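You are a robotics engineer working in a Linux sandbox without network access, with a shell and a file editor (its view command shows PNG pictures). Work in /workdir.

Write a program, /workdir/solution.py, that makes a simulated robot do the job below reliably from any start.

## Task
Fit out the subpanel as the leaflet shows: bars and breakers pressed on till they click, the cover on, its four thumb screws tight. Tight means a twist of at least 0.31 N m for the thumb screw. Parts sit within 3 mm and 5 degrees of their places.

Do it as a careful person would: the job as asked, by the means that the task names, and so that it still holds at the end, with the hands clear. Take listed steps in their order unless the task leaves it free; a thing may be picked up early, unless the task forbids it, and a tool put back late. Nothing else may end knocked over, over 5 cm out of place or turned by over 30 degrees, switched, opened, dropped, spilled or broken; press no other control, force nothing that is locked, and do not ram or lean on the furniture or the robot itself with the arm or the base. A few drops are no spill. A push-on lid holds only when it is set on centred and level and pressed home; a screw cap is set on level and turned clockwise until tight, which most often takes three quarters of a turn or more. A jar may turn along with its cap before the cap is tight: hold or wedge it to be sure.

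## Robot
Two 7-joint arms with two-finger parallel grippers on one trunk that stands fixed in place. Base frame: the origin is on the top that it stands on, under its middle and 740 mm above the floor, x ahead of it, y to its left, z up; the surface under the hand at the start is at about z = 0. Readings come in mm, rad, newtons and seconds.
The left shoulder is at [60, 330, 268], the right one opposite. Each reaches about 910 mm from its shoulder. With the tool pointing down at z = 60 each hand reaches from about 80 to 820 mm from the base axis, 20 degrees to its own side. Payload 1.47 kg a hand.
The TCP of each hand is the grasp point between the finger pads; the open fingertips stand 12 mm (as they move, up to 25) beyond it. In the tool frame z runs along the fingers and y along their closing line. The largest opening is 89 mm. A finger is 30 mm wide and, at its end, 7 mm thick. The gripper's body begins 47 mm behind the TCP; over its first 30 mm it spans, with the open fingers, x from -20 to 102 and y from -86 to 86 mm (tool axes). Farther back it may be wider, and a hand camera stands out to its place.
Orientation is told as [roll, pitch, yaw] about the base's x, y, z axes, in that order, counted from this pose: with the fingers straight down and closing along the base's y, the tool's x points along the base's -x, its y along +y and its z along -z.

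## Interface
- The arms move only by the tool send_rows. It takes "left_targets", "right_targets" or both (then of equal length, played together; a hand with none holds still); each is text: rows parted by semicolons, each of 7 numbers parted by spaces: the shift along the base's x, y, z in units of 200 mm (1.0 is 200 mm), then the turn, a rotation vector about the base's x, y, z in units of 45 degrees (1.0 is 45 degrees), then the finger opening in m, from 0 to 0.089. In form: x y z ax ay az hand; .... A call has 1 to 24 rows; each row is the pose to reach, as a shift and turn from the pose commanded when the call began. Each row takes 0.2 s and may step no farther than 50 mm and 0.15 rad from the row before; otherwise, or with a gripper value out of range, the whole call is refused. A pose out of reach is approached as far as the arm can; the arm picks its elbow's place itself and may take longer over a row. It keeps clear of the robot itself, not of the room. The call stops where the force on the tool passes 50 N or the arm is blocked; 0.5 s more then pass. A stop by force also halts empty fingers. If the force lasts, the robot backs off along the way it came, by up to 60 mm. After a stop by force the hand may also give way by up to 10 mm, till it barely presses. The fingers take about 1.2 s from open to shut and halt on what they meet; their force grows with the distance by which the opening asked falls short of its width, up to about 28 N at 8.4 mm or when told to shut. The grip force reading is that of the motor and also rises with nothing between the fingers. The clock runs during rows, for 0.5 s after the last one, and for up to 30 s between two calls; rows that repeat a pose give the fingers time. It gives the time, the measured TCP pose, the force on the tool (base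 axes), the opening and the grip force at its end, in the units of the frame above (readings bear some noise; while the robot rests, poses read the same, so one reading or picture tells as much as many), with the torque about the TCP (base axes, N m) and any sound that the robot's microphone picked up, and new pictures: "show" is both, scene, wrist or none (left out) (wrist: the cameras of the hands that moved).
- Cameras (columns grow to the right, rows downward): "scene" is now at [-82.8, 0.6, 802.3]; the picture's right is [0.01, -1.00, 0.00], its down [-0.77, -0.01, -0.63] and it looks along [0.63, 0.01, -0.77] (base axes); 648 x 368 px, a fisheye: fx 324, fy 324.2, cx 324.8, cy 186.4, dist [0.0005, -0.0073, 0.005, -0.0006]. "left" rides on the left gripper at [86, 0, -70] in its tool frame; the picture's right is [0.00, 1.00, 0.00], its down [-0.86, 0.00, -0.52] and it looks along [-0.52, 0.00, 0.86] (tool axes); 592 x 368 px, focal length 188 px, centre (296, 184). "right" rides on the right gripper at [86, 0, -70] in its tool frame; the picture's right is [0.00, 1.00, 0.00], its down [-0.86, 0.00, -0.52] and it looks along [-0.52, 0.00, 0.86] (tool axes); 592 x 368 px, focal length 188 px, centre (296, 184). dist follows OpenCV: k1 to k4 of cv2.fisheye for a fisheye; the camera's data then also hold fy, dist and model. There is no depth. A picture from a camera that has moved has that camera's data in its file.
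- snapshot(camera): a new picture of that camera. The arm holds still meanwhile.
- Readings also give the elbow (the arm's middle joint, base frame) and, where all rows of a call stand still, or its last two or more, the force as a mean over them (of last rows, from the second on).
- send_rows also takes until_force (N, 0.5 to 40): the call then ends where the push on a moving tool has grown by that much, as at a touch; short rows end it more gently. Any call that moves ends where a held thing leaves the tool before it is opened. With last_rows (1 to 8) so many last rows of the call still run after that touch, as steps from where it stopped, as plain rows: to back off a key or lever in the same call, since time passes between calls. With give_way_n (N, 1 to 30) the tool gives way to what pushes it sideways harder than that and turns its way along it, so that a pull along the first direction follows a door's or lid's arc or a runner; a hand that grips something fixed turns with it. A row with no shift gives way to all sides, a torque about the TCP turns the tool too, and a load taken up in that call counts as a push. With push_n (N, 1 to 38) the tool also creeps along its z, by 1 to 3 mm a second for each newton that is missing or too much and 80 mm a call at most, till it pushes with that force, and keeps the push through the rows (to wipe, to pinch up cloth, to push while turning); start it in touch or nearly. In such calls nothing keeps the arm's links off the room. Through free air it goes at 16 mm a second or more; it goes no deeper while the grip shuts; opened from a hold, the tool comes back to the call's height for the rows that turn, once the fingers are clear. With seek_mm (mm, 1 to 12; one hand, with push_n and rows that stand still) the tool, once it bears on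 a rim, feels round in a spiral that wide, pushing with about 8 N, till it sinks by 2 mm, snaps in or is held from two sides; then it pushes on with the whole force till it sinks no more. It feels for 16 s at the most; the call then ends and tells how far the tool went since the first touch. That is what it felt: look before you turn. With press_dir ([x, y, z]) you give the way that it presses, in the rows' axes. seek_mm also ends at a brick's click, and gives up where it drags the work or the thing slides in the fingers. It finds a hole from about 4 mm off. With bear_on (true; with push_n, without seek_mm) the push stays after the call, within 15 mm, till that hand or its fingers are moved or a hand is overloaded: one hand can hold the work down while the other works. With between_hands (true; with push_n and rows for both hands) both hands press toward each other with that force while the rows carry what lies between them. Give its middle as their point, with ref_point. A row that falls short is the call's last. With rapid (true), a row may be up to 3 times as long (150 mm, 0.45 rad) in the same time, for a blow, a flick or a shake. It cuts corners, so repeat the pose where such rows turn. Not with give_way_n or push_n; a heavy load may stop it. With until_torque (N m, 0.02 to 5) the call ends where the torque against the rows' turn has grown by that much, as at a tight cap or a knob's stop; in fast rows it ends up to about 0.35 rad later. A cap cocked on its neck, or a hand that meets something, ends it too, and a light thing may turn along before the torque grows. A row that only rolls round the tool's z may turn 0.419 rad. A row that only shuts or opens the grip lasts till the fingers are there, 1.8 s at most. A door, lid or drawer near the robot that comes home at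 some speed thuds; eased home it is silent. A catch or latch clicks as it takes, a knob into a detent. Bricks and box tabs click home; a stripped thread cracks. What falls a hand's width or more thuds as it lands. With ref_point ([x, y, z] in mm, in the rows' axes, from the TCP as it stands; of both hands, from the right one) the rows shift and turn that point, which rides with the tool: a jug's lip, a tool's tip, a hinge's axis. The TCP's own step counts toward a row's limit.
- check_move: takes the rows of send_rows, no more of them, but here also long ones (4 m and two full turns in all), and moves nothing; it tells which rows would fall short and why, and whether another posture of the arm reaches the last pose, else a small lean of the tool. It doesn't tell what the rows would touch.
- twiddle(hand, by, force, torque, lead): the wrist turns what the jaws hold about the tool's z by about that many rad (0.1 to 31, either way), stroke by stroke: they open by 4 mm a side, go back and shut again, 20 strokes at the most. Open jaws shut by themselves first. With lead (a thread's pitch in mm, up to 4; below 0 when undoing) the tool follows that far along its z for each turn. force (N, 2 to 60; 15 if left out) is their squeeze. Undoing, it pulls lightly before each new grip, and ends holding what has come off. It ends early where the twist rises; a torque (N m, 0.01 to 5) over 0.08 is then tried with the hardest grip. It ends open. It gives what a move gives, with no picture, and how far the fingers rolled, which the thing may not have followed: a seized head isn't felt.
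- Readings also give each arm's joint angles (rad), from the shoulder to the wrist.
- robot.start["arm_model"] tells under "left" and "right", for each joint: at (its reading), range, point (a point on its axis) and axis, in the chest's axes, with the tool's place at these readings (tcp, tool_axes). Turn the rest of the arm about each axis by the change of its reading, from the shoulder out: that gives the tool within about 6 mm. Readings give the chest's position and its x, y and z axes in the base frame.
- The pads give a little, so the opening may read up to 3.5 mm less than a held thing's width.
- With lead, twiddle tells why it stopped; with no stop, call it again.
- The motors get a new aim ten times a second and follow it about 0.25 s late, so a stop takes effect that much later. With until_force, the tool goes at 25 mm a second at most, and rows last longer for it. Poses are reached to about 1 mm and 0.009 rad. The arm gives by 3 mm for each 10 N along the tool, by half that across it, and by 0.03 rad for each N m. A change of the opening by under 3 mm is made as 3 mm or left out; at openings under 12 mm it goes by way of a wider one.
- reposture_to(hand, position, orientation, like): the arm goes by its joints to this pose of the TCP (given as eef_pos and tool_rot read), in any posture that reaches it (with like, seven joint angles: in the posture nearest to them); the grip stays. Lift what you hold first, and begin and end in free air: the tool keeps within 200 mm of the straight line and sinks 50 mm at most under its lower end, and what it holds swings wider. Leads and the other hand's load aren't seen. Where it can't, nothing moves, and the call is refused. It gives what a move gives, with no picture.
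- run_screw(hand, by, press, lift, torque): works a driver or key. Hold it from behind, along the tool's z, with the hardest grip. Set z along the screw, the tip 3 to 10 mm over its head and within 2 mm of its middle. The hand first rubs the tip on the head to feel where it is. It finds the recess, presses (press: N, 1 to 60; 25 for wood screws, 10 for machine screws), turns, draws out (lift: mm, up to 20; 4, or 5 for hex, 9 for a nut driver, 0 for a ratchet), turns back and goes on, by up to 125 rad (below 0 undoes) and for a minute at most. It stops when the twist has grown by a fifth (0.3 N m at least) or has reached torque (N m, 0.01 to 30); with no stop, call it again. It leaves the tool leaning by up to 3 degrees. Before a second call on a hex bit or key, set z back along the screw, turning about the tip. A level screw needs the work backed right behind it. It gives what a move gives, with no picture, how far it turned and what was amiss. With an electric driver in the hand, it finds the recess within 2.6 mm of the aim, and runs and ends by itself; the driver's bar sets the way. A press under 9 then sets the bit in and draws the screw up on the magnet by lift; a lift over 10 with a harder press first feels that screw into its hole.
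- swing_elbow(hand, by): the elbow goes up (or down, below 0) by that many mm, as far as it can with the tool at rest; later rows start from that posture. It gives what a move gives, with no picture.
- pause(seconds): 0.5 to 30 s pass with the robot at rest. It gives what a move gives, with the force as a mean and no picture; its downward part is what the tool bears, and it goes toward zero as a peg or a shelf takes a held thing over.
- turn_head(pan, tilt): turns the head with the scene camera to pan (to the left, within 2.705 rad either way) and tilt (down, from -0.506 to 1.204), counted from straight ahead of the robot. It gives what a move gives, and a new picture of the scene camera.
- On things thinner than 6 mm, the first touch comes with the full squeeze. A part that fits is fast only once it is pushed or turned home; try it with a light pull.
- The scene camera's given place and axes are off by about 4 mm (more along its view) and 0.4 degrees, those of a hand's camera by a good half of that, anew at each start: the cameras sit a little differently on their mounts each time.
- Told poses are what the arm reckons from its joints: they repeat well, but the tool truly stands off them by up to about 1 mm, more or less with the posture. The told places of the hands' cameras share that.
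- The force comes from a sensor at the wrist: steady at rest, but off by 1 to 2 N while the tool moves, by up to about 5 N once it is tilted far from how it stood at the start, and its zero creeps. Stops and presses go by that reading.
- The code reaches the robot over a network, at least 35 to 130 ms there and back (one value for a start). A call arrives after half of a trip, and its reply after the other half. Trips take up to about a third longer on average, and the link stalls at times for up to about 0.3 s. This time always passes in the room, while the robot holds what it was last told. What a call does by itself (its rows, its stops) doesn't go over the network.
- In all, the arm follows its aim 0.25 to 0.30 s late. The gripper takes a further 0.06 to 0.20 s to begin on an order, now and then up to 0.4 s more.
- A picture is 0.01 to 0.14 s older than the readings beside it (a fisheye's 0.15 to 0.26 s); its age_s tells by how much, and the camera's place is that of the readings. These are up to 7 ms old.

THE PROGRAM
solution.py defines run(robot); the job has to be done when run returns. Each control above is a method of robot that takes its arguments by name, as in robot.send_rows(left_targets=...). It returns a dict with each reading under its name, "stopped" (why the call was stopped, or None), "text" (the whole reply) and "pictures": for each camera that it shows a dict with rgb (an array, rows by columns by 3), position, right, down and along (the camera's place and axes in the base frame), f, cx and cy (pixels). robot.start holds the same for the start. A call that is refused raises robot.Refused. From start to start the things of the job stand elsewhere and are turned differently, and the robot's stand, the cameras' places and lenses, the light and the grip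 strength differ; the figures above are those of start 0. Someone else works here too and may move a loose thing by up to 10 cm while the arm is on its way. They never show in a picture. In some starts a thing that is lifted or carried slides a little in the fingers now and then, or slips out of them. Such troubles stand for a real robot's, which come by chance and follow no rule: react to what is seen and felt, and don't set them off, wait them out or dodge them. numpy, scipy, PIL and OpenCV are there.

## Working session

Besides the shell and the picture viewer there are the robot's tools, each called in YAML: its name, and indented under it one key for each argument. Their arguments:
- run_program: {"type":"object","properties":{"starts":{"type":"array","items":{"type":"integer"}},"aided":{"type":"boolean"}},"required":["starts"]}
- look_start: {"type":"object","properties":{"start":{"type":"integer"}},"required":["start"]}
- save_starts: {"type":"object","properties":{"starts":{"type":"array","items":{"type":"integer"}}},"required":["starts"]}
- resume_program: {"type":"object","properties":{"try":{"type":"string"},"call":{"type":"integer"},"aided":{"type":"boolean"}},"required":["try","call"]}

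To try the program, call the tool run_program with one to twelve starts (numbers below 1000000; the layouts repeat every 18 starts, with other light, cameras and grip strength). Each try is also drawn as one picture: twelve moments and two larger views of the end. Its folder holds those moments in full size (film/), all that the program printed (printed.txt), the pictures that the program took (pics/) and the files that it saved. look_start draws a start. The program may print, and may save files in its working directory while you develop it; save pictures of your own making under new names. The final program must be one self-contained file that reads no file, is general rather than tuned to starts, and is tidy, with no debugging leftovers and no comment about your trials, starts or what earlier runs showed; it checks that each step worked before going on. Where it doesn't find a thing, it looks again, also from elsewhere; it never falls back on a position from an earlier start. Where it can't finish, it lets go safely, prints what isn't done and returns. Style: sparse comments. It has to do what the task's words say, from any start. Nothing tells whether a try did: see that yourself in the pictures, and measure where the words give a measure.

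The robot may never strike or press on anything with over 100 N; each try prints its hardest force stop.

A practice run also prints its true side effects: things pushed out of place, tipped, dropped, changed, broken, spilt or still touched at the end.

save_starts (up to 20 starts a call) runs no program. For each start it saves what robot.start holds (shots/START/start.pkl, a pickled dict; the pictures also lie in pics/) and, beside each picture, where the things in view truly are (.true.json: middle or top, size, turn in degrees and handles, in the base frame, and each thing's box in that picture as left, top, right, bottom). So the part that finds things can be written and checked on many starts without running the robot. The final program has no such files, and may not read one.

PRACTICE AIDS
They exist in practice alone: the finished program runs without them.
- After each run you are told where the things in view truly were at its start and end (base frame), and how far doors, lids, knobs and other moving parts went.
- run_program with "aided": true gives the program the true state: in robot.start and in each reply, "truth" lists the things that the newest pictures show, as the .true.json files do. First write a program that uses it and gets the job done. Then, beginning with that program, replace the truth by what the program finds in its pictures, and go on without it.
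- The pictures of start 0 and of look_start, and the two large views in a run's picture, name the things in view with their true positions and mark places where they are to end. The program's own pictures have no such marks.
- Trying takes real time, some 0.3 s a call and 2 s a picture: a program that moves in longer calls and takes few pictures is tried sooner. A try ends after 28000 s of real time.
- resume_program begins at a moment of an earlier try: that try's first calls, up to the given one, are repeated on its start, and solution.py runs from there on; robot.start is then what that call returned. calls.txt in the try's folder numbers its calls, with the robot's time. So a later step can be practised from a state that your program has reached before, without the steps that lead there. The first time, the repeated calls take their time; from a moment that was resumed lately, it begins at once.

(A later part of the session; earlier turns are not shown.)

```bash
cd /workdir && cat dev/tr.sh && cat src/e_hand.py
```

```text
#!/bin/bash
# tr.sh run t0 t1 [all]
f=/workdir/runs/$1/trace.txt
if [ "$4" = all ]; then awk -v a=$2 -v b=$3 '$1>=a && $1<=b' $f
elif [ "$4" = top ]; then awk -v a=$2 -v b=$3 '$1>=a && $1<=b' $f | grep -v '^ *[0-9]* #[0-9]*     \.' | grep -v ' look '
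else awk -v a=$2 -v b=$3 '$1>=a && $1<=b' $f | grep -v 'follow<\|settle_at<'; fi | sed 's/hardest press of base, trunk or arm so far: [0-9]* N//; s/stopped in row \([0-9]*\) ([a-z]* hand): /@\1 /; s/; the commanded.*//; s/<carry//; s/slide<lower/lower/; s/  */ /g; s/-0\.\([] ]\)/0\1/g; s/\.\([] ]\)/\1/g' | cut -c1-190


# ---------------------------------------------------------------- hands

UPPER_ARM, FOREARM, WRIST = np.array([(52.5, 0, 293), (-77.5, 0, 342.5), (-76, 0, 246.8)])
CLEAR = 104.0  # everything on the table stays under this height
STILL = (0, 0, 0)


class Trouble(Exception):
    """A step did not go as planned."""


class Slipped(Trouble):
    """A held thing has left the fingers."""


@cache
def finger_points(width, opening):
    """The room that the fingers sweep between two openings, in the tool's frame."""
    tip = tip_reach(width)
    one = np.vstack([surface((-15, width / 2, tip - 9), (15, opening / 2 + 7.3, tip), 3.8),
                     surface((-15, width / 2, tip - 40), (15, opening / 2 + 13, tip - 9), 5)])
    return np.vstack([one, one * [1, -1, 1]])


@cache
def body_points(opening):
    tip, link, knuckle = tip_reach(opening), opening / 2 + 26, 54 + 0.38 * opening
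    blocks = [((-12, -link, tip - 53), (12, link, tip - 42), 10), ((-10, -knuckle, -75), (10, knuckle, tip - 56), 12),
              ((-23, -53, -90), (23, 53, -46), 12), ((-33, -54, -190), (33, 54, -90), 22),
              ((60, -17, -100), (103, 17, -64), 12), ((-56, -20, -119), (-33, 20, -82), 14),
              ((-50, -50, -300), (50, 50, -190), 34)]
    return np.vstack([surface(*block) for block in blocks])


class Hand:
    def __init__(self, robot, name, shared):
        self.robot, self.name, self.shared = robot, name, shared
        self.side = 1 if name == "left" else -1
        self.shoulder = np.array([60.0, 330.0 * self.side, 268.0])
        self.mirror = np.resize([-self.side, 1], 7)
        self.lens, self.gain = np.zeros(len(LENS_DOUBT)), np.ones(3)
        self.asked = 89.0
        self.load, self.width = np.zeros((0, 3)), 0.0

    def call(self, control, **arguments):
        try:
            reply = getattr(self.robot, control)(**arguments)
        except self.robot.Refused as why:
            raise Trouble(f"{control} was refused: {why}")
        self.shared.update(reply)
        heard = "".join(line for line in reply["text"].splitlines() if line.startswith("heard"))
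        self.shared["latched"] += heard.count("snap") + heard.count("click") - heard.count("pop")
        return reply

    @property
    def pose(self):
        turn = Rotation.from_euler("xyz", self.shared[self.name + "_tool_rot"]).as_rotvec()
        return frame(self.shared[self.name + "_eef_pos"], turn) @ spin(Y, 180)

    @property
    def at(self):
        return self.pose[:3, 3]

    @property
    def opening(self):
        return self.shared[self.name + "_opening"]

    @property
    def force(self):
        return np.array(self.shared[self.name + "_ft_force"], float)

    @property
    def joints(self):
        return np.array(self.shared[self.name + "_joint angles"]) / DEG * self.mirror

    def posture(self, poses):
        """For tool poses, with the elbow up: the wrist's place and the joint angles in degrees."""
        x, z = poses[..., :3, 0], poses[..., :3, 2]
        wrist = foot = poses[..., :3, 3] - WRIST[2] * z
        kink = np.arctan2(UPPER_ARM[0], UPPER_ARM[2]) - np.arctan2(FOREARM[0], FOREARM[2])
        for _ in range(7):
            way = wrist - self.shoulder
            elbow = np.pi + kink - corner(norm(UPPER_ARM), norm(FOREARM), np.linalg.norm(way, axis=-1))
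            ahead = UPPER_ARM[0] + FOREARM[0] * np.cos(elbow) + FOREARM[2] * np.sin(elbow)
            along = UPPER_ARM[2] - FOREARM[0] * np.sin(elbow) + FOREARM[2] * np.cos(elbow)
            reach, bearing = np.hypot(way[..., 0], way[..., 1]), np.arctan2(way[..., 1], way[..., 0])
            # The upper arm is rolled to keep the shoulder turned inward, with its housing off the leaflet's stand.
            swivel = self.side * np.arcsin((np.sin(self.side * bearing + 8 * DEG) * reach / ahead).clip(0.37, 0.8))
            aside = np.arcsin((ahead * np.sin(swivel) / reach).clip(-1, 1))
            pan = bearing - aside
            shoulder = np.arctan2(reach * np.cos(aside), way[..., 2]) - np.arctan2(ahead * np.cos(swivel), along)
            out = blend(X, Y, pan)
            upper = blend(Z, out, shoulder)
            front = blend(blend(out, -Z, shoulder), np.cross(Z, out), swivel)
            forearm = blend(upper, front, elbow)
            offset = unit(forearm - z * dot(forearm, z)[..., None])
            wrist = foot + WRIST[0] * offset
        roll, bend = turn_about(forearm, np.cross(upper, front), np.cross(forearm, z)), np.arccos(dot(forearm, z).clip(-1, 1))
        return wrist, np.stack([pan, shoulder, swivel, elbow, roll, bend, turn_about(z, offset, x)], -1) / DEG

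    def tool_at(self, joints):
        T = frame(self.shoulder)
        for axis, degrees, link in zip((Z, Y) * 4, joints, (0, 0, UPPER_ARM, FOREARM, 0, WRIST, 0)):
            T = T @ spin(axis, degrees) @ frame(link)
        return T @ spin(Z, 180)

    def strain(self, poses):
        """Above 1 where a joint would be near its limit, or the upper arm or the wrist near the leaflet's stand."""
        wrist, joints = self.posture(poses)
        pan, shoulder, _, elbow, roll, bend, twist = np.moveaxis(joints, -1, 0)
        stoop = 1 + (shoulder - np.interp(-self.side * pan, [5, 20, 35, 55], [44, 49, 50, 56])) / 150
        low = (stand_height(wrist[..., 0] - 110) + 70) / np.maximum(wrist[..., 2], 1)
        return np.max([stoop, 1 + (52 - elbow) / 200, elbow / 155, abs(roll) / 105, abs(bend - 82) / 60, abs(twist) / 148, low], 0)

    def within_reach(self, T):
        inward = unit((self.shoulder - T[:3, 3]) * [1, 1, 0])
        poses = np.array([frame(k * inward) @ T for k in range(0, 200, 10)])
        return poses[self.strain(poses).clip(0.98).argmin()]

    def move(self, control, **arguments):
        """Tells why a moving call was stopped, if it was."""
        stopped = self.call(control, **arguments)["stopped"]
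        if len(self.load) and ("left the tool" in (stopped or "") or self.opening < 0.5 * self.width):
            self.load = self.load[:0]
            raise Slipped("it slipped out of the fingers")
        if "arm was blocked" in (stopped or ""):
            self.call("swing_elbow", hand=self.name, by=80)
            raise Trouble(f"the {self.name} arm met something")
        return stopped

    def rows(self, shifts, opening=None, yaw=0.0, **options):
        """Shifts the tool row by row, and turns it evenly about the upright by `yaw` degrees in all."""
        self.asked = self.asked if opening is None else float(np.clip(opening, 0, 89))
        rows = [(*np.array(way) / 200, 0, 0, yaw / 45 * n / len(shifts), self.asked / 1000) for n, way in enumerate(shifts, 1)]
        text = ";".join(" ".join(f"{v:.6f}" for v in row) for row in rows)
        return self.move("send_rows", **{self.name + "_targets": text}, **options)

    def slide(self, way, step=25.0, opening=None, **options):
        n = int(np.clip(np.ceil(norm(way) / step), 1, 24))
        return self.rows([np.array(way, float) * (i + 1) / n for i in range(n)], opening, **options)

    def ease_to(self, height, step=2.0, force=4.0):
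        """Goes gently down or up till the TCP is at this height; tells whether it met something first."""
        way = height - self.at[2]
        legs = int(np.ceil(abs(way) / (24 * step)))
        return any(self.slide(way / legs * Z, step, until_force=force) for _ in range(legs))

    def draw_out(self):
        """Draws a held thing gently off its place, giving way sideways where it sticks; tells whether it came free."""
        height, rest = self.at[2] + 14, self.force
        for pull in (5, 8, 10, 12):
            if not self.ease_to(height, 1.5, pull):
                return True
            self.slide(0.3 * (self.force - rest) * [1, 1, 0] - Z)
        return False

    def lift(self):
        if not self.draw_out():
            raise Trouble("it sticks where it is")
        self.rise(12)

    def swing(self, T):
        """Goes straight by the joints to a pose, in the planned posture."""
        turn = Rotation.from_matrix((T @ spin(Y, 180))[:3, :3]).as_euler("xyz")
        like = self.posture(T)[1] * self.mirror * DEG
        stopped = self.move("reposture_to", hand=self.name, position=list(T[:3, 3]), orientation=list(turn), like=list(like))
        if stopped or norm(self.at - T[:3, 3]) > 4:
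            raise Trouble(f"the {self.name} hand does not get to {np.round(T[:3, 3])}")

    def too_low(self, T):
        """By how much a pose has to be lifted for the gripper and its load to be above everything."""
        return max(0, CLEAR - apply(T, np.vstack([finger_points(0, 40), body_points(60), self.load]))[:, 2].min())

    def rise(self, step=25.0):
        if self.too_low(self.pose) > 3:
            self.slide(self.too_low(self.pose) * Z, step)

    def dip(self, T):
        """How far the gripper or its load would come under the clear height on a swing to T, and the pose halfway."""
        poses = [self.tool_at(joints) for joints in np.linspace(self.joints, self.posture(T)[1], 11)]
        return max(map(self.too_low, poses)), poses[5]

    def travel(self, T, opening=None):
        """Goes up, over everything and carefully down to a pose."""
        self.rise()
        dip, _ = self.dip(self.pose)
        if dip > 6:
            # The elbow has strayed, and the tool swings out while it comes back.
            self.slide((dip + 5) * Z)
            self.swing(self.pose)
        above = shift(z=self.too_low(T)) @ T
        for _ in range(4):
            dip, halfway = self.dip(above)
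            if dip < 6:
                break
            self.swing(shift(z=dip + 10) @ halfway)
        self.swing(above)
        if opening is not None and abs(opening - self.asked) > 1:
            self.grip(opening)
        if above[2, 3] - T[2, 3] > 3 and self.ease_to(T[2, 3], 5, 6):
            raise Trouble(f"the {self.name} hand met something on its way down")

    def unwind(self):
        """Takes the arm to its waiting place, with the elbow up and the wrist in the middle of its range."""
        if self.at[2] < 320:
            self.slide((0, 0, 330 - self.at[2]), 40)
        self.swing(pointing_down((450, 330 * self.side, 330), 180))

    def park(self):
        T = pointing_down((420, 470 * self.side, 280), 150 * self.side)
        if norm(self.at - T[:3, 3]) > 20:
            self.travel(T)

    def press(self, lowest, most=46.0):
        """Presses down in steps till a click is heard; the arm's sideways creep under load is steered against."""
        out, rest, latched = unit((self.at - self.shoulder) * [1, 1, 0]), self.force, self.shared["latched"]
        for _ in range(16):
            load = self.force - rest
            if self.shared["latched"] > latched or self.force[2] > most - 1.5 or self.at[2] < lowest:
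                break
            depth = min(5.0, 0.6 * (most - self.force[2]))
            if self.slide(-depth * (Z + 0.27 * out * (load[2] > 1)) + 0.2 * load * [1, 1, 0]):
                break

    def seek(self):
        self.rows([STILL] * 2, push_n=5, seek_mm=3, press_dir=[0, 0, -1])

    def grip(self, opening):
        self.rows([STILL], opening)

    def hold(self, shape, grasp):
        self.load, self.width = apply(inv(grasp), shape.points), self.opening

    def release(self, opening):
        self.load = self.load[:0]
        self.grip(opening)

    def look(self):
        picture = self.call("snapshot", camera=self.name)["pictures"][self.name]
        return View(picture, self.pose, self.opening, self.lens, self.gain)
```

```bash
cd /workdir && dev/tr.sh 043_start210 770 890 all | cut -c1-230 | head -90
```

```text
 771 #428  l ease_to<travel<pick<bring_nearer [594.5 206.7 91 ] ln [0 0] yaw -105 F [-0.4 0.8 -0.3] op 36.8 J [ 33 26 -22 108 13 48 79]
 771 #429 look 59 l pick<bring_nearer
 771 #429 fit pick d [-0.2 0.4 0 ] turn [0 0 0] m 0.77
 772 #430  l swing<pick<bring_nearer [594.5 207 88.9] ln [0 0] yaw -105 F [-0.3 0.7 -0.3] op 36.8 J [ 33 26 -22 108 13 48 79]
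 777 #431  l ease_to<pick<bring_nearer [594.2 206.9 46 ] ln [0 0] yaw -105 F [-0.2 0.6 -0.4] op 36.8 J [ 32 31 -20 109 16 43 78]
 778 #432  l grip<pick<bring_nearer [594.2 206.9 46 ] ln [0 0] yaw -105 F [-0.3 0.7 -0.4] op 24.9 J [ 32 31 -20 109 16 43 78]
 781 #433  l ease_to<draw_out<lift<bring_nearer [594.4 207.4 60.2] ln [0 0] yaw -105 F [-0.2 0.5 -0.7] op 24.9 J [ 32 29 -21 109 15 44 78]
 783 #434  l rise<lift<bring_nearer [594 207 142.8] ln [0 0] yaw -105 F [ 0 0.6 -0.9] op 24.9 J [ 34 21 -23 106 10 55 81]
 786 #435  l swing<travel<put<bring_nearer [ 416 -167.1 143.4] ln [0 0] yaw -180 F [-0.2 0.6 -0.7] op 24.9 J [ 71 34 -22 87 14 62 46]
 788 #436  l ease_to<travel<put<bring_nearer [ 414.5 -169.2 109.3] ln [0 0] yaw -180 F [ 0.1 0.7 -0.6] op 24.9 J [ 71 36 -21 89 14 58 46]
 788 #437 look 60 l aim<put<bring_nearer
 788 #437 in_hand d [ 0 0 0.1] turn [0 0 0] m 0.56
 789 #438  l swing<aim<put<bring_nearer [ 415.6 -168.2 109.1] ln [0 0] yaw 180 F [ 0.2 0.5 -0.7] op 24.9 J [ 71 36 -21 89 14 58 45]
 791 #439  l ease_to<feel_in<put<bring_nearer [ 415.7 -168.4 100.5] ln [0 0] yaw 180 F [ 0.1 0.7 -0.6] op 24.9 J [ 70 37 -20 89 15 57 45]
 794 #440  l ease_to<arrived<feel_in<put [ 415.7 -168.1 90.5] ln [0 0] yaw 180 F [-1.2 1.9 0 ] T [-80 40 10] op 24.9 @13 TOUCH
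 811 #441  l seek<feel_in<put<bring_nearer [ 414.4 -167 90.3] ln [-1 0] yaw 177 F [ 2.3 -4.2 2.2] op 24.4 the left tool went since the first touch: [-1.5, 1.0, -0.2] J [ 69 36 -18 91 14 54 4
 813 #442  l grip<release<put<bring_nearer [ 414.4 -167.1 90.1] ln [-1 0] yaw 177 F [ 0 0.7 -0.6] op 35.1 J [ 69 36 -18 91 14 54 43]
 813 #442 PLAN screw [ 416.6 -168.2 51 ] tilt 0 yaw -75.3 -> [ 582.7 -168.8 51 ] tilt 0 yaw -150.3 right cost 7 w 25 op 37 rel 35 g [ 0 0 39.8] leans 0 0 cpu 0.7
 814 #443  l rise<travel<park<use [ 412.7 -163.1 125.1] ln [0 0] yaw 177 F [ 0 0.7 -0.5] op 35.1 J [ 69 33 -19 91 12 58 44]
 818 #444  l swing<travel<park<use [420.8 469.9 279.6] ln [0 0] yaw 150 F [ 0 0.7 -0.4] op 35.1 J [ 8 -20 -25 126 -9 72 -43]
 821 #445  r swing<travel<pick<bring_nearer [ 416.6 -167.9 135.8] ln [0 0] yaw 150 F [ 0.5 0.5 -0.1] op 88.7 J [ 42 -7 -17 141 -3 46 57]
 822 #446  r grip<travel<pick<bring_nearer [ 416.8 -168.2 135.8] ln [0 0] yaw 150 F [0.5 0.3 0 ] op 37.1 J [ 42 -7 -17 141 -3 46 57]
 822 #447 look 61 r pick<bring_nearer
 822 #447 fit pick d [-3.7 0.4 0 ] turn [0 0 0] m 0.66
 823 #448  r swing<pick<bring_nearer [ 413 -167 133.3] ln [0 0] yaw 150 F [ 1 0.4 -0.1] op 37.1 J [ 42 -8 -17 142 -3 46 57]
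 828 #449  r ease_to<pick<bring_nearer [ 413.1 -167.5 89.9] ln [0 0] yaw 150 F [ 0.4 0.3 -0.3] op 37.1 J [ 41 -2 -17 144 -1 37 55]
 830 #450  r grip<pick<bring_nearer [ 412.9 -167.4 90.7] ln [ 0 0] yaw 150 F [-0.1 -0.2 -0.1] op 24.9 J [ 41 -2 -17 145 -1 37 56]
 831 #451  r ease_to<draw_out<lift<bring_nearer [ 412.9 -167.5 90.7] ln [ 0 0] yaw 150 F [ 0.4 0 -0.6] T [-40 90 10] op 24.9 @4 TOUCH
 832 #452  r draw_out<lift<bring_nearer [ 412.9 -167.4 90.6] ln [ 0 0] yaw 150 F [-0.8 -0.5 2.2] op 24.9 J [ 41 -2 -17 145 -1 37 56]
 833 #453  r ease_to<draw_out<lift<bring_nearer [ 412.9 -167.5 90.7] ln [ 0 0] yaw 150 F [ 0.8 0.3 -0.4] T [-40 90 10] op 24.9 @4 TOUCH
 834 #454  r draw_out<lift<bring_nearer [ 412.9 -167.5 90.6] ln [ 0 0] yaw 150 F [-0.7 -0.2 2.2] op 24.9 J [ 41 -2 -17 145 -1 37 56]
 836 #455  r ease_to<draw_out<lift<bring_nearer [ 412.9 -167.5 90.7] ln [ 0 0] yaw 150 F [ 0.6 0.4 -0.3] T [-60 50 10] op 24.9 @5 TOUCH
 837 #456  r draw_out<lift<bring_nearer [ 412.9 -167.4 90.6] ln [ 0 0] yaw 150 F [-2.9 -0.5 3.1] op 24.9 J [ 41 -2 -17 145 -1 37 56]
 839 #457  r ease_to<draw_out<lift<bring_nearer [ 412.9 -167.5 90.7] ln [ 0 0] yaw 150 F [-1.2 0.1 -0.1] T [-40 110 20] op 24.9 @6 TOUCH
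 839 #458  r draw_out<lift<bring_nearer [ 412.9 -167.5 90.6] ln [ 0 0] yaw 150 F [-1.5 -0.7 2.3] op 24.9 J [ 41 -2 -16 145 -1 37 56]
 839 #458 PRINT screw: it sticks where it is; trying again
 839 #458 LET GO
 841 #459  r ease_to<let_go [ 412.9 -167.5 90.7] ln [ 0 0] yaw 150 F [0 0 0.1] T [-20 90 20] op 24.9 @3 TOUCH
 842 #460  r grip<release<let_go [ 412.9 -167.5 90.6] ln [ 0 0] yaw 150 F [ 0.4 0.2 -0.2] op 30.4 J [ 41 -2 -16 145 -1 37 56]
 843 #461  r rise<let_go [ 413.5 -167.3 128.8] ln [ 0 0] yaw 150 F [ 0.5 0.3 -0.3] op 30.4 J [ 41 -7 -16 142 -3 44 57]
 845 #462  r swing<travel<view_from<refind_box [480.9 -20 240.3] ln [0 0] yaw -180 F [ 0.6 0.2 -0.4] op 30.4 J [ 54 10 -20 103 4 68 34]
 847 #463  r grip<travel<view_from<refind_box [480.6 -20 240.1] ln [0 0] yaw -180 F [0.5 0.3 0.1] op 88.7 J [ 54 10 -19 103 4 67 34]
 847 #464 look 62 r view_from<refind_box
 847 #464 fit track_box d [72.4 74.3 0 ] turn [ 0 0 16.2] m 0.68
 850 #465  r swing<travel<view_from<close_views [ 410 -167.9 140.4] ln [0 0] yaw 180 F [ 0.7 0.2 -0.6] op 88.7 J [ 48 -9 -23 142 -5 47 29]
 850 #466 look 63 r view_from<close_views<inspect<refind
 852 #467  r swing<travel<view_from<close_views [ 410.2 -168.1 140.4] ln [0 0] yaw -90 F [0.5 0.3 0.2] op 88.7 J [ 48 -9 -23 142 -5 47 -62]
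 852 #468 look 64 r view_from<close_views<inspect<refind
 852 #468 found screw 2 [('0.54', '[ 412.9 -167.7 50.2] tilt 0 yaw -75.2')] cpu 0
 857 #469  r swing<travel<view_from<close_views [ 410.1 -167.9 140.4] ln [0 0] yaw 90 F [ 0.7 0.1 -0.2] op 88.7 J [ 40 -9 -15 142 -3 47 117]
 857 #470 look 65 r view_from<close_views<inspect<refind
 863 #471  r swing<travel<view_from<close_views [ 355.3 -193 140.4] ln [0 0] yaw -0 F [ 0.6 0.3 -0.1] op 88.7 J [ 47 -23 -22 153 -11 48 -147]
 863 #472 look 66 r view_from<close_views<inspect<refind
 863 #472 found screw 4 [('0.62', '[ 412.8 -167.2 50.4] tilt 0 yaw -75.2')] cpu 0
 863 #472 INSPECT screw [ 410.2 -168.3 65.1] -> [ 412.8 -167.2 50.4] tilt 0 yaw -75.2 cpu 0
 863 #472 PLAN screw [ 412.8 -167.2 50.4] tilt 0 yaw -75.2 -> [ 579.9 -168.9 51 ] tilt 0 yaw -150.2 right cost 3 w 25 op 37 rel 35 g [ 0 0 39.8] leans 0 0 cpu 0.6
 865 #473  r swing<travel<pick<bring_nearer [ 412.7 -167.4 135.7] ln [ 0 0] yaw -30 F [ 0.3 -0.1 -0.3] op 88.7 J [ 45 -8 -20 142 -4 46 -122]
 867 #474  r grip<travel<pick<bring_nearer [ 412.7 -167.4 135.7] ln [ 0 0] yaw -30 F [ 0.1 0.2 -0.4] op 37.1 J [ 45 -8 -20 142 -4 46 -122]
 867 #475 look 67 r pick<bring_nearer
 867 #475 fit pick d [ 0.2 -0.1 0 ] turn [ 0 0 0] m 0.59
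 868 #476  r swing<pick<bring_nearer [ 412.9 -167.2 132.3] ln [ 0 0] yaw -30 F [0.5 0.2 0 ] op 37.1 J [ 45 -8 -20 142 -4 45 -122]
 873 #477  r ease_to<pick<bring_nearer [ 413.1 -166.9 90.2] ln [ 0 0] yaw -30 F [0.4 0.2 0 ] op 37.1 J [ 45 -2 -20 144 -1 37 -124]
 874 #478  r grip<pick<bring_nearer [ 412.8 -167.4 90.2] ln [0 0] yaw -30 F [-0.8 -1.7 0.4] op 24.9 J [ 45 -2 -20 144 -1 37 -124]
 875 #479  r ease_to<draw_out<lift<bring_nearer [ 412.8 -167.4 90.2] ln [0 0] yaw -30 F [ 0.4 0 -0.2] T [-120 130 0] op 24.9 @3 TOUCH
 876 #480  r draw_out<lift<bring_nearer [ 412.8 -167.4 90.1] ln [0 0] yaw -30 F [-3.6 -2.9 3.6] op 24.9 J [ 45 -2 -20 144 -1 37 -124]
 878 #481  r ease_to<draw_out<lift<bring_nearer [ 412.8 -167.4 90.2] ln [0 0] yaw -30 F [-1.3 -1.3 0 ] T [-120 140 0] op 24.9 @5 TOUCH
 879 #482  r draw_out<lift<bring_nearer [ 412.8 -167.4 90.2] ln [0 0] yaw -30 F [-4.7 -3.7 3 ] op 24.9 J [ 45 -2 -20 144 -1 37 -124]
 880 #483  r ease_to<draw_out<lift<bring_nearer [ 412.8 -167.4 90.2] ln [0 0] yaw -30 F [-1.6 -1.6 -0.3] T [-110 140 -10] op 24.9 @5 TOUCH
 881 #484  r draw_out<lift<bring_nearer [ 412.8 -167.4 90.2] ln [0 0] yaw -30 F [-3.2 -4.1 1.4] op 24.9 J [ 45 -2 -20 144 -1 37 -124]
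 883 #485  r ease_to<draw_out<lift<bring_nearer [ 412.8 -167.4 90.2] ln [0 0] yaw -30 F [-1.6 -1.6 -0.2] T [-100 120 -10] op 24.9 @6 TOUCH
 884 #486  r draw_out<lift<bring_nearer [ 412.8 -167.4 90.2] ln [0 0] yaw -30 F [-3 -4.3 1.4] op 24.9 J [ 45 -2 -20 144 -1 37 -124]
 884 #486 PRINT screw: it sticks where it is; trying again
 884 #486 LET GO
 885 #487  r ease_to<let_go [ 412.8 -167.4 90.2] ln [0 0] yaw -30 F [-1.7 -1.6 -0.3] T [-120 130 0] op 24.9 @3 TOUCH
 886 #488  r grip<release<let_go [ 413.1 -166.2 90.1] ln [ 0 0] yaw -30 F [0.3 0.2 0 ] op 30.4 J [ 45 -2 -20 144 -1 37 -124]
 887 #489  r rise<let_go [ 412.9 -166.9 128.3] ln [ 0 0] yaw -30 F [ 0.2 0.1 -0.5] op 30.4 J [ 44 -7 -19 142 -3 44 -122]
```

```bash
cd /workdir && cat dev/q12.py; for r in runs/043_*; do echo $r; grep -B1 'seek<feel_in' $r/trace.txt | grep -v '^--' | paste - - | awk '{print}' | sed 's/hardest press of base, trunk or arm so far: [0-9]* N//g; s/J \[[^]]*\]//g; s/<feel_in<put<bring_nearer//; s/<arrived<feel_in<put//; s/stopped in row \([0-9]*\) ([a-z]* hand): /@\1 /; s/T \[[^]]*\]//g; s/ln \[[^]]*\]//g; s/  */ /g; s/tool went since the first touch//' | cut -c1-210; done | head -75
```

```text
import sys,re,glob,pickle,numpy as np
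np.set_printoptions(precision=1,suppress=True,linewidth=200)
rows=[]
for run in sorted(glob.glob('runs/03[035]_start*')+glob.glob('runs/040_start*')):
    try: L=pickle.load(open(run+'/log.pkl','rb'))
    except Exception: continue
    T=open(run+'/trace.txt').read().splitlines(); kind=None; look=None; last=None; dz=0; seek=0
    for n,l in enumerate(T):
        m=re.search(r'PLAN (\w+)',l)
        if m: kind=m.group(1); look=None; seek=0; lean=re.search(r'leans (\d+) (\d+)',l); lean=lean and int(lean.group(2))
        if kind!='screw': continue
        m=re.search(r'look (\d+) . aim',l)
        if m: look=int(m.group(1))
        m=re.search(r'in_hand d \[(.*?)\]',l)
        if m: d=np.array(m.group(1).split(),float)
        if look is not None and '<feel_in' in l: last=l; seek+= ' seek' in l
        if look is not None and 'grip<release<put' in l:
            at=np.array(re.search(r'\[(.*?)\]',last).group(1).split(),float); F=np.array(re.search(r'F \[(.*?)\]',last).group(1).split(),float)
            p=L[look]; sc=[t for t in p['truth'] if 'screw' in t['name'] and 64<t['foot_top_z'][0]<80]
            if sc:
                tip=sc[0]['foot_top_z'][0]-(p['tool'][2,3]-at[2])
                nxt=' '.join(T[n:n+14]); bad='thud' in nxt or 'hold nothing' in nxt
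                rows.append((run[5:],l[:9],round(tip-51,1),F,d,seek,lean,sc[0]['tilt'],bad))
            look=None
print(len(rows))
h=np.array([r[2] for r in rows]); print(np.histogram(h,np.arange(-3,6,.5)))
for r in rows:
    if r[2]>1.3 or r[-1]: print(*r)
print('dz',np.histogram([np.linalg.norm(r[4]) for r in rows],[0,.3,.6,1,1.5,2,3,5,9])[0])
runs/043_start206
 727 #394 . l ease_to [414.6 27.4 93.7] yaw 105 F [0.3 0.4 0. ] op 24.8 @10 TOUCH; the commanded pose now 	 745 #395 . l seek [412.3 28.6 90.4] yaw 104 F [1.6 0.9 5.8] op 24.8 the left : [-2.2, 0.6, -0.1] 
 853 #462 . r ease_to [ 580.7 -267.3 97.7] yaw 120 F [-0.4 -0.7 -0.3] op 24.5 @9 TOUCH; the commanded pose now 	 859 #463 . r seek [ 580.2 -265.9 92.8] yaw 120 F [-0.7 0.1 -0.2] op 24.5 the right : [-0.5, 1.3, 
1118 #532 . l ease_to [411.8 27.3 94.5] yaw 105 F [1. 0.6 1. ] op 24.8 @9 TOUCH; the commanded pose now 	1136 #533 . l seek [411.6 27.5 90.8] yaw 106 F [2.9 0.2 3.2] op 24.8 the left : [-0.4, 0.0, -0.2] 
1164 #549 . l ease_to [ 413.3 -267.7 93.3] yaw 120 F [0.6 0.6 0.5] op 24.8 @11 TOUCH; the commanded pose now 	1169 #550 . l seek [ 413. -266.9 90.2] yaw 120 F [1.5 0.1 1.4] op 24.8 the left : [-0.6, 1.0, -3.5] 
1421 #618 . l ease_to [577.6 28. 93.9] yaw 106 F [1.1 0.5 0.7] op 24.8 @12 TOUCH; the commanded pose now 	1426 #619 . l seek [577.9 28.6 90.3] yaw 106 F [1.3 0.7 1.7] op 24.8 the left : [0.0, 0.1, 0.0] stopped 
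1679 #684 . l ease_to [411.4 26.4 94.6] yaw 106 F [1.4 0.7 0.6] op 24.8 @9 TOUCH; the commanded pose now 	1687 #685 . l seek [411.4 26.9 90.8] yaw 107 F [1.4 0.8 1.2] op 24.8 the left : [-0.2, -0.4, 0.0] stoppe
runs/043_start207
 810 #438 . l ease_to [ 414.5 -167.8 91.5] yaw 120 F [ 0.8 0. -0.1] op 25.0 @13 TOUCH; the commanded pose now 	 828 #439 . l seek [ 414. -167.6 91.4] yaw 123 F [ 1.3 -0.5 5.2] op 25.0 the left : [-0.5, 0.2, 0.0
 859 #456 . r ease_to [ 577.7 -169.4 95.3] yaw 74 F [ 1.2 -0.1 0.4] op 25.0 @11 TOUCH; the commanded pose no 	 866 #457 . r seek [ 579.1 -169.1 90.4] yaw 74 F [ 0.8 -0.4 1.7] op 25.0 the right : [1.1, 0.4, -4.9
1117 #524 . l ease_to [ 413. -167.4 90.4] yaw 89 F [ 0.3 -0.3 0.2] op 25.0 @12 TOUCH; the commanded pose now 	1134 #525 . l seek [ 412.5 -166.9 90.5] yaw 90 F [ 1.9 -0.1 3.6] op 25.0 the left : [-0.5, 0.5, 0.0]
1404 #595 . l ease_to [581. 127.4 93.5] yaw 89 F [ 0.1 -0.1 -0.3] op 24.6 @12 TOUCH; the commanded pose now 	1422 #596 . l seek [578.1 128.7 93.1] yaw 87 F [8.9 2.1 2.4] op 24.6 the left : [-2.9, 1.3, -0.3] 
runs/043_start208
 894 #484 . l ease_to [414. 29.2 90.9] yaw 135 F [-1.1 -0.9 0.6] op 24.4 @12 TOUCH; the commanded pose now 	 906 #485 . l seek [413.7 29.5 91. ] yaw 134 F [-1.4 -0.8 0.5] op 24.4 the left : [-0.5, 0.5, 0.1] sto
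 938 #502 . r ease_to [ 579.9 -266.7 90.6] yaw 105 F [-0.1 -1.2 1. ] op 24.8 @12 TOUCH; the commanded pose no 	 955 #503 . r seek [ 578.1 -267.7 90.2] yaw 106 F [ 0.7 -2. 8.8] op 24.8 the right : [-1.8, -1.0, -
1212 #573 . l ease_to [414.3 29.7 90.9] yaw 45 F [-1. -0.6 -0.6] op 24.8 @11 TOUCH; the commanded pose now 	1229 #574 . l seek [414.4 29.4 90.8] yaw 45 F [0.1 0.4 4.7] op 24.8 the left : [0.0, -0.2, -0.1] 
1256 #590 . l ease_to [ 411.3 -265.1 92.4] yaw 120 F [ 0. -0.2 -0.5] op 24.8 @12 TOUCH; the commanded pose now 	1273 #591 . l seek [ 411. -265.1 89.4] yaw 118 F [-10.2 6.3 7.6] op 24.8 the left : [0.0, 0.0, -0.
1527 #660 . l ease_to [579.7 29.2 93.5] yaw 105 F [-0.1 -0.3 -1. ] op 24.8 @10 TOUCH; the commanded pose now 	1544 #661 . l seek [578.4 28.6 90.3] yaw 105 F [0.5 1.6 6. ] op 24.8 the left : [-0.7, -0.1, 0.0] 
1868 #769 . l ease_to [418.7 46.7 86.4] yaw 75 F [-1.6 1.1 1.9] op 24.4 	1874 #770 . l seek [418. 46.8 86.5] yaw 74 F [ 0.6 0.4 -0.8] op 24.4 the left : [-0.9, 0.1, -0.1] @2 it sank and bears again, or is held 
runs/043_start209
 811 #453 . l ease_to [ 563.3 -168.1 87.5] yaw -180 F [-0.7 0.2 1. ] op 24.4 @13 TOUCH; the commanded pose now 	 828 #454 . l seek [ 562.8 -167. 87.2] yaw 177 F [ 3.6 -3.5 3.2] op 24.4 the left : [-0.2, 1.2, -0
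1075 #523 . l ease_to [ 415.3 -168.1 90.9] yaw 165 F [ 0.3 0.6 -0.1] op 24.4 @12 TOUCH; the commanded pose now 	1092 #524 . l seek [ 415.3 -168.3 90.8] yaw 164 F [-2. 2.6 8.4] op 24.4 the left : [0.0, -0.2, -0.
1343 #593 . l ease_to [582.2 122.8 91.9] yaw 105 F [-0.4 -0.5 0.4] op 24.8 @11 TOUCH; the commanded pose now 	1360 #594 . l seek [579.5 124. 91.4] yaw 105 F [2.2 3.7 3.7] op 24.8 the left : [-2.9, 1.0, -0.5] 
1608 #661 . l ease_to [420.6 132.8 94.8] yaw -150 F [0. 1. 0.5] op 24.4 @8 TOUCH; the commanded pose now 	1626 #662 . l seek [421.4 134.5 90.7] yaw -146 F [-0.9 0.8 5. ] op 24.4 the left : [0.2, 1.2, -0.2] 
runs/043_start210
 176 #92 . l ease_to [573.7 -82.2 61.3] yaw 90 F [-0.4 0.5 0.3] op 11.9 @6 TOUCH; the commanded pose now 	 178 #93 . l seek [572.9 -81.6 56. ] yaw 90 F [-0.5 0.8 0.6] op 11.9 the left : [-1.0, 0.5, -5.3] stoppe
 794 #440 . l ease_to [ 415.7 -168.1 90.5] yaw 180 F [-1.2 1.9 0. ] op 24.9 @13 TOUCH; the commanded pose now 	 811 #441 . l seek [ 414.4 -167. 90.3] yaw 177 F [ 2.3 -4.2 2.2] op 24.4 the left : [-1.5, 1.0, -0.
runs/043_start211
 706 #389 . l ease_to [581.5 -68.5 90.8] yaw 105 F [-0.1 -0.6 0.2] op 24.8 @13 TOUCH; the commanded pose now 	 723 #390 . l seek [581.7 -68.5 90.7] yaw 104 F [-7.6 4.8 7.6] op 24.8 the left : [0.2, 0.0, -0.1] 
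 974 #461 . l ease_to [414.4 -66.2 96. ] yaw 135 F [-0.4 -0.1 0.4] op 24.8 @10 TOUCH; the commanded pose now 	 982 #462 . l seek [414.7 -67.7 91.3] yaw 135 F [ 0.3 -0.1 0.5] op 24.8 the left : [0.2, -1.3, -4.9]
1234 #530 . l ease_to [580.8 228.9 92.7] yaw 90 F [ 0. -0.7 -0.9] op 24.8 @11 TOUCH; the commanded pose now 	1252 #531 . l seek [578.1 229.9 91.1] yaw 90 F [-2.7 -1.5 8.9] op 24.8 the left : [-2.9, 1.3, -0.3] 
1499 #597 . l ease_to [412.2 228.5 90.4] yaw 151 F [ 0.5 -0.8 0. ] op 24.3 @13 TOUCH; the commanded pose now 	1517 #598 . l seek [410.2 228.5 91.5] yaw 151 F [ 4.6 -5.7 -1.4] op 24.3 the left : [-2.2, 0.0, 0.9]
runs/043_start212
 896 #479 . l ease_to [581.3 76.4 93.9] yaw -75 F [-0.1 0. 0.2] op 24.8 @11 TOUCH; the commanded pose now 	 914 #480 . l seek [581.2 76.7 90.6] yaw -76 F [5.8 2. 2.8] op 24.8 the left : [0.1, -0.1, -0.3] 
 947 #499 . r ease_to [ 580.7 -218.6 92.4] yaw -120 F [-0.6 -0.4 0.1] op 24.4 @11 TOUCH; the commanded pose no 	 964 #500 . r seek [ 578.4 -219.9 92.2] yaw -120 F [-3.8 -3.8 6.5] op 24.4 the right : [-2.7, -1.5
1214 #570 . l ease_to [ 412.4 -219.6 94.7] yaw -120 F [-0.3 0.4 0.4] op 24.8 @10 TOUCH; the commanded pose now 	1220 #571 . l seek [ 411.5 -218.8 91.2] yaw -121 F [-0.1 -0.5 0.7] op 24.8 the left : [-0.7, 0.7, 
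1472 #639 . l ease_to [581.5 75.3 94.7] yaw 119 F [-0.3 0. 0.3] op 24.8 @11 TOUCH; the commanded pose now 	1478 #640 . l seek [580.6 75.4 91. ] yaw 119 F [0.2 0.2 1. ] op 24.8 the left : [-1.1, 0.4, -3.7] stopp
1737 #709 . l ease_to [419. 70.1 91.5] yaw 120 F [-0.4 -0.2 0.4] op 24.8 @12 TOUCH; the commanded pose now 	1748 #710 . l seek [417.5 70. 91.6] yaw 119 F [-0.2 -0.1 0.8] op 24.8 the left : [-1.5, -0.1, -0.1] st
runs/043_start213
 168 #92 . l ease_to [ 572.3 -125.9 61.9] yaw 90 F [0.1 0.3 0.3] op 12.1 @5 TOUCH; the commanded pose now 	 176 #93 . l seek [ 570.9 -124.9 56.9] yaw 91 F [ 1.2 -0.4 1.1] op 12.1 the left : [-1.5, 0.9, -4.9] st
 750 #403 . l ease_to [415.1 27.8 90.5] yaw 105 F [-0.4 0.2 -0.1] op 24.8 @12 TOUCH; the commanded pose now 	 757 #404 . l seek [414.6 27.6 90.5] yaw 106 F [0.2 0.1 1.1] op 24.8 the left : [-0.5, -0.2, 0.0] sto
 789 #421 . r ease_to [ 580.6 -270.7 90.6] yaw 105 F [ 1.3 -0.2 -2. ] op 24.8 @12 TOUCH; the commanded pose no 	 796 #422 . r seek [ 580.3 -270.9 90.7] yaw 106 F [0.1 0.3 0.2] op 24.8 the right : [-0.6, -0.6, 0
1049 #491 . l ease_to [415. 27.6 90.1] yaw 105 F [ 0.4 -0.1 0.4] op 24.8 @12 TOUCH; the commanded pose now 	1066 #492 . l seek [412.6 27.7 90.1] yaw 105 F [4.4 1.7 5.6] op 24.8 the left : [-2.5, 0.2, -0.1] 
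1094 #508 . l ease_to [ 412.6 -266.6 90.6] yaw 120 F [0.4 0.3 0.8] op 24.8 @12 TOUCH; the commanded pose now 	1112 #509 . l seek [ 412.3 -266.3 90.6] yaw 117 F [-6.5 8. 9.2] op 24.8 the left : [-0.3, 0.3, 0.0] 
1362 #578 . l ease_to [579.8 27.2 94.5] yaw 120 F [-0.3 -0.2 0.7] op 24.8 @10 TOUCH; the commanded pose now 	1368 #579 . l seek [579.1 28. 90.5] yaw 120 F [0.2 0.1 0.8] op 24.8 the left : [-1.2, 0.9, -3.9] stop
1698 #689 . l ease_to [417.3 43.6 88.2] yaw 75 F [-0.3 -1. 0.6] op 24.8 @12 TOUCH; the commanded pose now 	1708 #690 . l seek [415.9 44.9 88.5] yaw 76 F [ 0.7 -1. 0.5] op 24.8 the left : [-1.3, 1.0, 0.0] stoppe
runs/043_start214
 214 #105 . l ease_to [426.4 -68.2 56.7] yaw 90 F [-0.6 1. 1.1] op 11.9 @8 TOUCH; the commanded pose now 	 231 #106 . l seek [425.5 -68.1 56.3] yaw 91 F [-1.5 1.9 8.3] op 11.9 the left : [-0.9, 0.1, -0.4] 
 241 #107 . l seek [425.3 -66.8 56.3] yaw 90 F [-0.7 -0.9 2.2] op 11.9 the left : [-0.5, 1.5, 0.0] @2 it sank and bears again, or is held from two sides; the commanded pose is now the measured one 	 249 #113 . 
 258 #114 . l seek [424.5 -66.8 56.3] yaw 90 F [-0.2 0.4 2.1] op 11.9 the left : [-1.0, 0.8, -4.9] @2 it sank and bears again, or is held from two sides; the commanded pose is now the measured one 	 275 #115 . 
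 337 #149 . l ease_to [425. -67.1 59.1] yaw 90 F [-0.6 0.1 0.5] op 11.9 @5 TOUCH; the commanded pose now 	 345 #150 . l seek [423.7 -66.4 54.5] yaw 90 F [ 0.9 -0.6 1.5] op 11.9 the left : [-1.3, 0.7, -4.8] stop
 974 #500 . l ease_to [413.3 29. 91.4] yaw 135 F [-1.4 -0.7 -0.1] op 24.8 @12 TOUCH; the commanded pose now 	 991 #501 . l seek [411.5 29.5 91.5] yaw 134 F [0.5 0.8 7.3] op 24.8 the left : [-2.0, 0.4, 0.0] 
1024 #518 . r ease_to [ 579.4 -266.5 91.3] yaw 105 F [ 0.2 -0.5 0.1] op 24.8 @11 TOUCH; the commanded pose no 	1033 #519 . r seek [ 577.3 -267.5 91. ] yaw 105 F [ 0.4 -1. 0.6] op 24.8 the right : [-1.9, -0.8, -
1271 #584 . l ease_to [411.8 29.1 90.5] yaw -135 F [-0.8 -0.9 0.6] op 24.8 @11 TOUCH; the commanded pose now 	1279 #585 . l seek [411.3 28.8 90.6] yaw -134 F [-0.2 -0.2 0.8] op 24.8 the left : [-0.6, -0.2, 0.1]
1306 #601 . l ease_to [ 410.3 -265. 90.8] yaw 120 F [-0.8 -0.5 0.1] op 24.5 @11 TOUCH; the commanded pose now 	1320 #602 . l seek [ 410.7 -265.1 90.8] yaw 120 F [-0.3 -0.6 0.3] op 24.5 the left : [0.3, -0.1, 0.
1568 #670 . l ease_to [578.3 28.4 90.4] yaw 120 F [-0.7 -0.7 0.3] op 24.8 @12 TOUCH; the commanded pose now 	1585 #671 . l seek [576.1 29.5 90.4] yaw 120 F [-2.5 4.5 7.5] op 24.8 the left : [-2.2, 1.3, -0.1] 
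1873 #760 . l ease_to [414.2 44.9 88.3] yaw 75 F [-1.2 -0.3 0.6] op 24.5 @11 TOUCH; the commanded pose now 	1890 #761 . l seek [409.5 46.2 89.5] yaw 78 F [ 9.7 -4.2 -1.2] op 24.5 the left : [-4.5, 1.3, 1.3] 
1908 #762 . l seek [412.1 46. 92. ] yaw 75 F [1.6 0. 2.7] op 24.5 the left : [2.6, -0.1, 3.6] 	1917 #770 . l ease_to [411. 45.7 88.4] yaw 76 F [-1.1 0.6 0.6] op 24.5 @10 TOUCH; the commanded pose now 
1934 #771 . l seek [411.2 45.2 88.9] yaw 73 F [ 1.4 11.6 4.8] op 24.5 the left : [0.2, -0.6, 0.4] 	
runs/043_start215
 104 #62 . l ease_to [427.9 10.1 68. ] yaw 90 F [ 0.1 0.2 -0.9] op 12.0 @4 TOUCH; the commanded pose now 	 112 #63 . l seek [426. 9.4 62.8] yaw 90 F [ 1.3 -0.4 0.8] op 12.0 the left : [-1.5, 0.0, 0.1] stopped i
 163 #94 . l ease_to [ 572.7 -115.5 64.1] yaw -90 F [ 0. 1.1 -0.3] op 12.0 @5 TOUCH; the commanded pose now 	 166 #95 . l seek [ 572.7 -115.3 59.3] yaw -90 F [-0.4 1.8 0.8] op 12.0 the left : [-0.2, 0.1, -4.7] 
 782 #447 . l ease_to [581.9 77.9 91.2] yaw 105 F [-1. 0.1 0.8] op 24.9 @12 TOUCH; the commanded pose now 	 799 #448 . l seek [580.8 78.2 91.3] yaw 106 F [3.4 0.9 5.7] op 24.9 the left : [-1.1, 0.5, 0.0] 
 829 #465 . r ease_to [ 581.6 -217. 94.4] yaw -90 F [-0.1 -0.4 -0.5] op 24.9 @11 TOUCH; the commanded pose no 	 835 #466 . r seek [ 580.5 -217.3 90.6] yaw -90 F [-0.5 -0.6 0.9] op 24.9 the right : [-0.9, -0.2, 
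1083 #535 . l ease_to [ 418. -218. 96.8] yaw 90 F [0.6 1. 0.5] op 24.4 @8 TOUCH; the commanded pose now 	1092 #536 . l seek [ 415.6 -217.9 91.7] yaw 90 F [0.4 0.1 0.9] op 24.4 the left : [-2.4, 0.1, -4.9] stopp
1342 #604 . l ease_to [582.3 79.4 93.8] yaw -150 F [0.3 1.2 0. ] op 24.9 @10 TOUCH; the commanded pose now 	1348 #605 . l seek [581.7 78.8 90.8] yaw -150 F [0.1 0.8 0.9] op 24.9 the left : [0.0, 0.0, 0.0] stopp
1630 #696 . l ease_to [407.7 63.5 91.3] yaw -120 F [ 0.1 0.9 -0.2] op 24.4 @7 TOUCH; the commanded pose now 	1636 #697 . l seek [406.9 63.3 87. ] yaw -120 F [-0.1 1.2 0.6] op 24.4 the left : [-0.5, 0.0, -3.4] s
runs/043_start216
 155 #93 . l ease_to [ 571.6 -152.8 64.3] yaw 90 F [0. 0.2 0. ] op 12.0 @4 TOUCH; the commanded pose now 	 173 #94 . l seek [ 571. -152.2 59.5] yaw 90 F [11.6 1.1 2.2] op 12.0 the left : [-0.9, 0.3, -0.2] 
 856 #477 . l ease_to [413.8 27.5 91.7] yaw 30 F [-0.3 -1.4 -0.1] op 24.8 @12 TOUCH; the commanded pose now 	 860 #478 . l seek [413.8 27.5 91.7] yaw 30 F [-0.1 -1. 0.8] op 24.8 the left : [0.0, 0.0, 0.0] stopp
 891 #497 . r ease_to [ 580.5 -268. 91. ] yaw 135 F [ 1.4 0.5 -0.3] op 24.8 @11 TOUCH; the commanded pose no 	 908 #498 . r seek [ 577.4 -269. 91. ] yaw 133 F [ 9. -2.2 3.3] op 24.8 the right : [-3.2, -1.0, -0.
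1158 #566 . l ease_to [415.2 28.5 90.5] yaw 134 F [-0.3 -1.7 0.2] op 24.8 @12 TOUCH; the commanded pose now 	1176 #567 . l seek [414.8 28.7 90.5] yaw 136 F [-0.1 0.2 5.2] op 24.8 the left : [-0.4, 0.2, 0.1] 
1203 #583 . l ease_to [ 410. -265.2 90.7] yaw 119 F [-0.6 -0.8 -0.2] op 24.4 @10 TOUCH; the commanded pose now 	1220 #584 . l seek [ 409.7 -265.1 90.6] yaw 118 F [-2.4 0.2 5.3] op 24.4 the left : [-0.3, 0.1, -0
1473 #653 . l ease_to [581. 26.8 90.4] yaw 89 F [-0.5 -0.8 -0.1] op 24.8 @12 TOUCH; the commanded pose now 	1490 #654 . l seek [581.4 26.8 90.1] yaw 90 F [-4.7 5.6 5.8] op 24.8 the left : [0.4, 0.0, -0.3] 
1742 #720 . l ease_to [413.4 19.4 90.8] yaw -105 F [ 0.1 -0.6 -0.1] op 24.8 @11 TOUCH; the commanded pose now 	1759 #721 . l seek [411.8 18.6 87.6] yaw -105 F [2.2 5.1 7.4] op 24.4 the left : [-1.1, -0.7, 0.0] 
```

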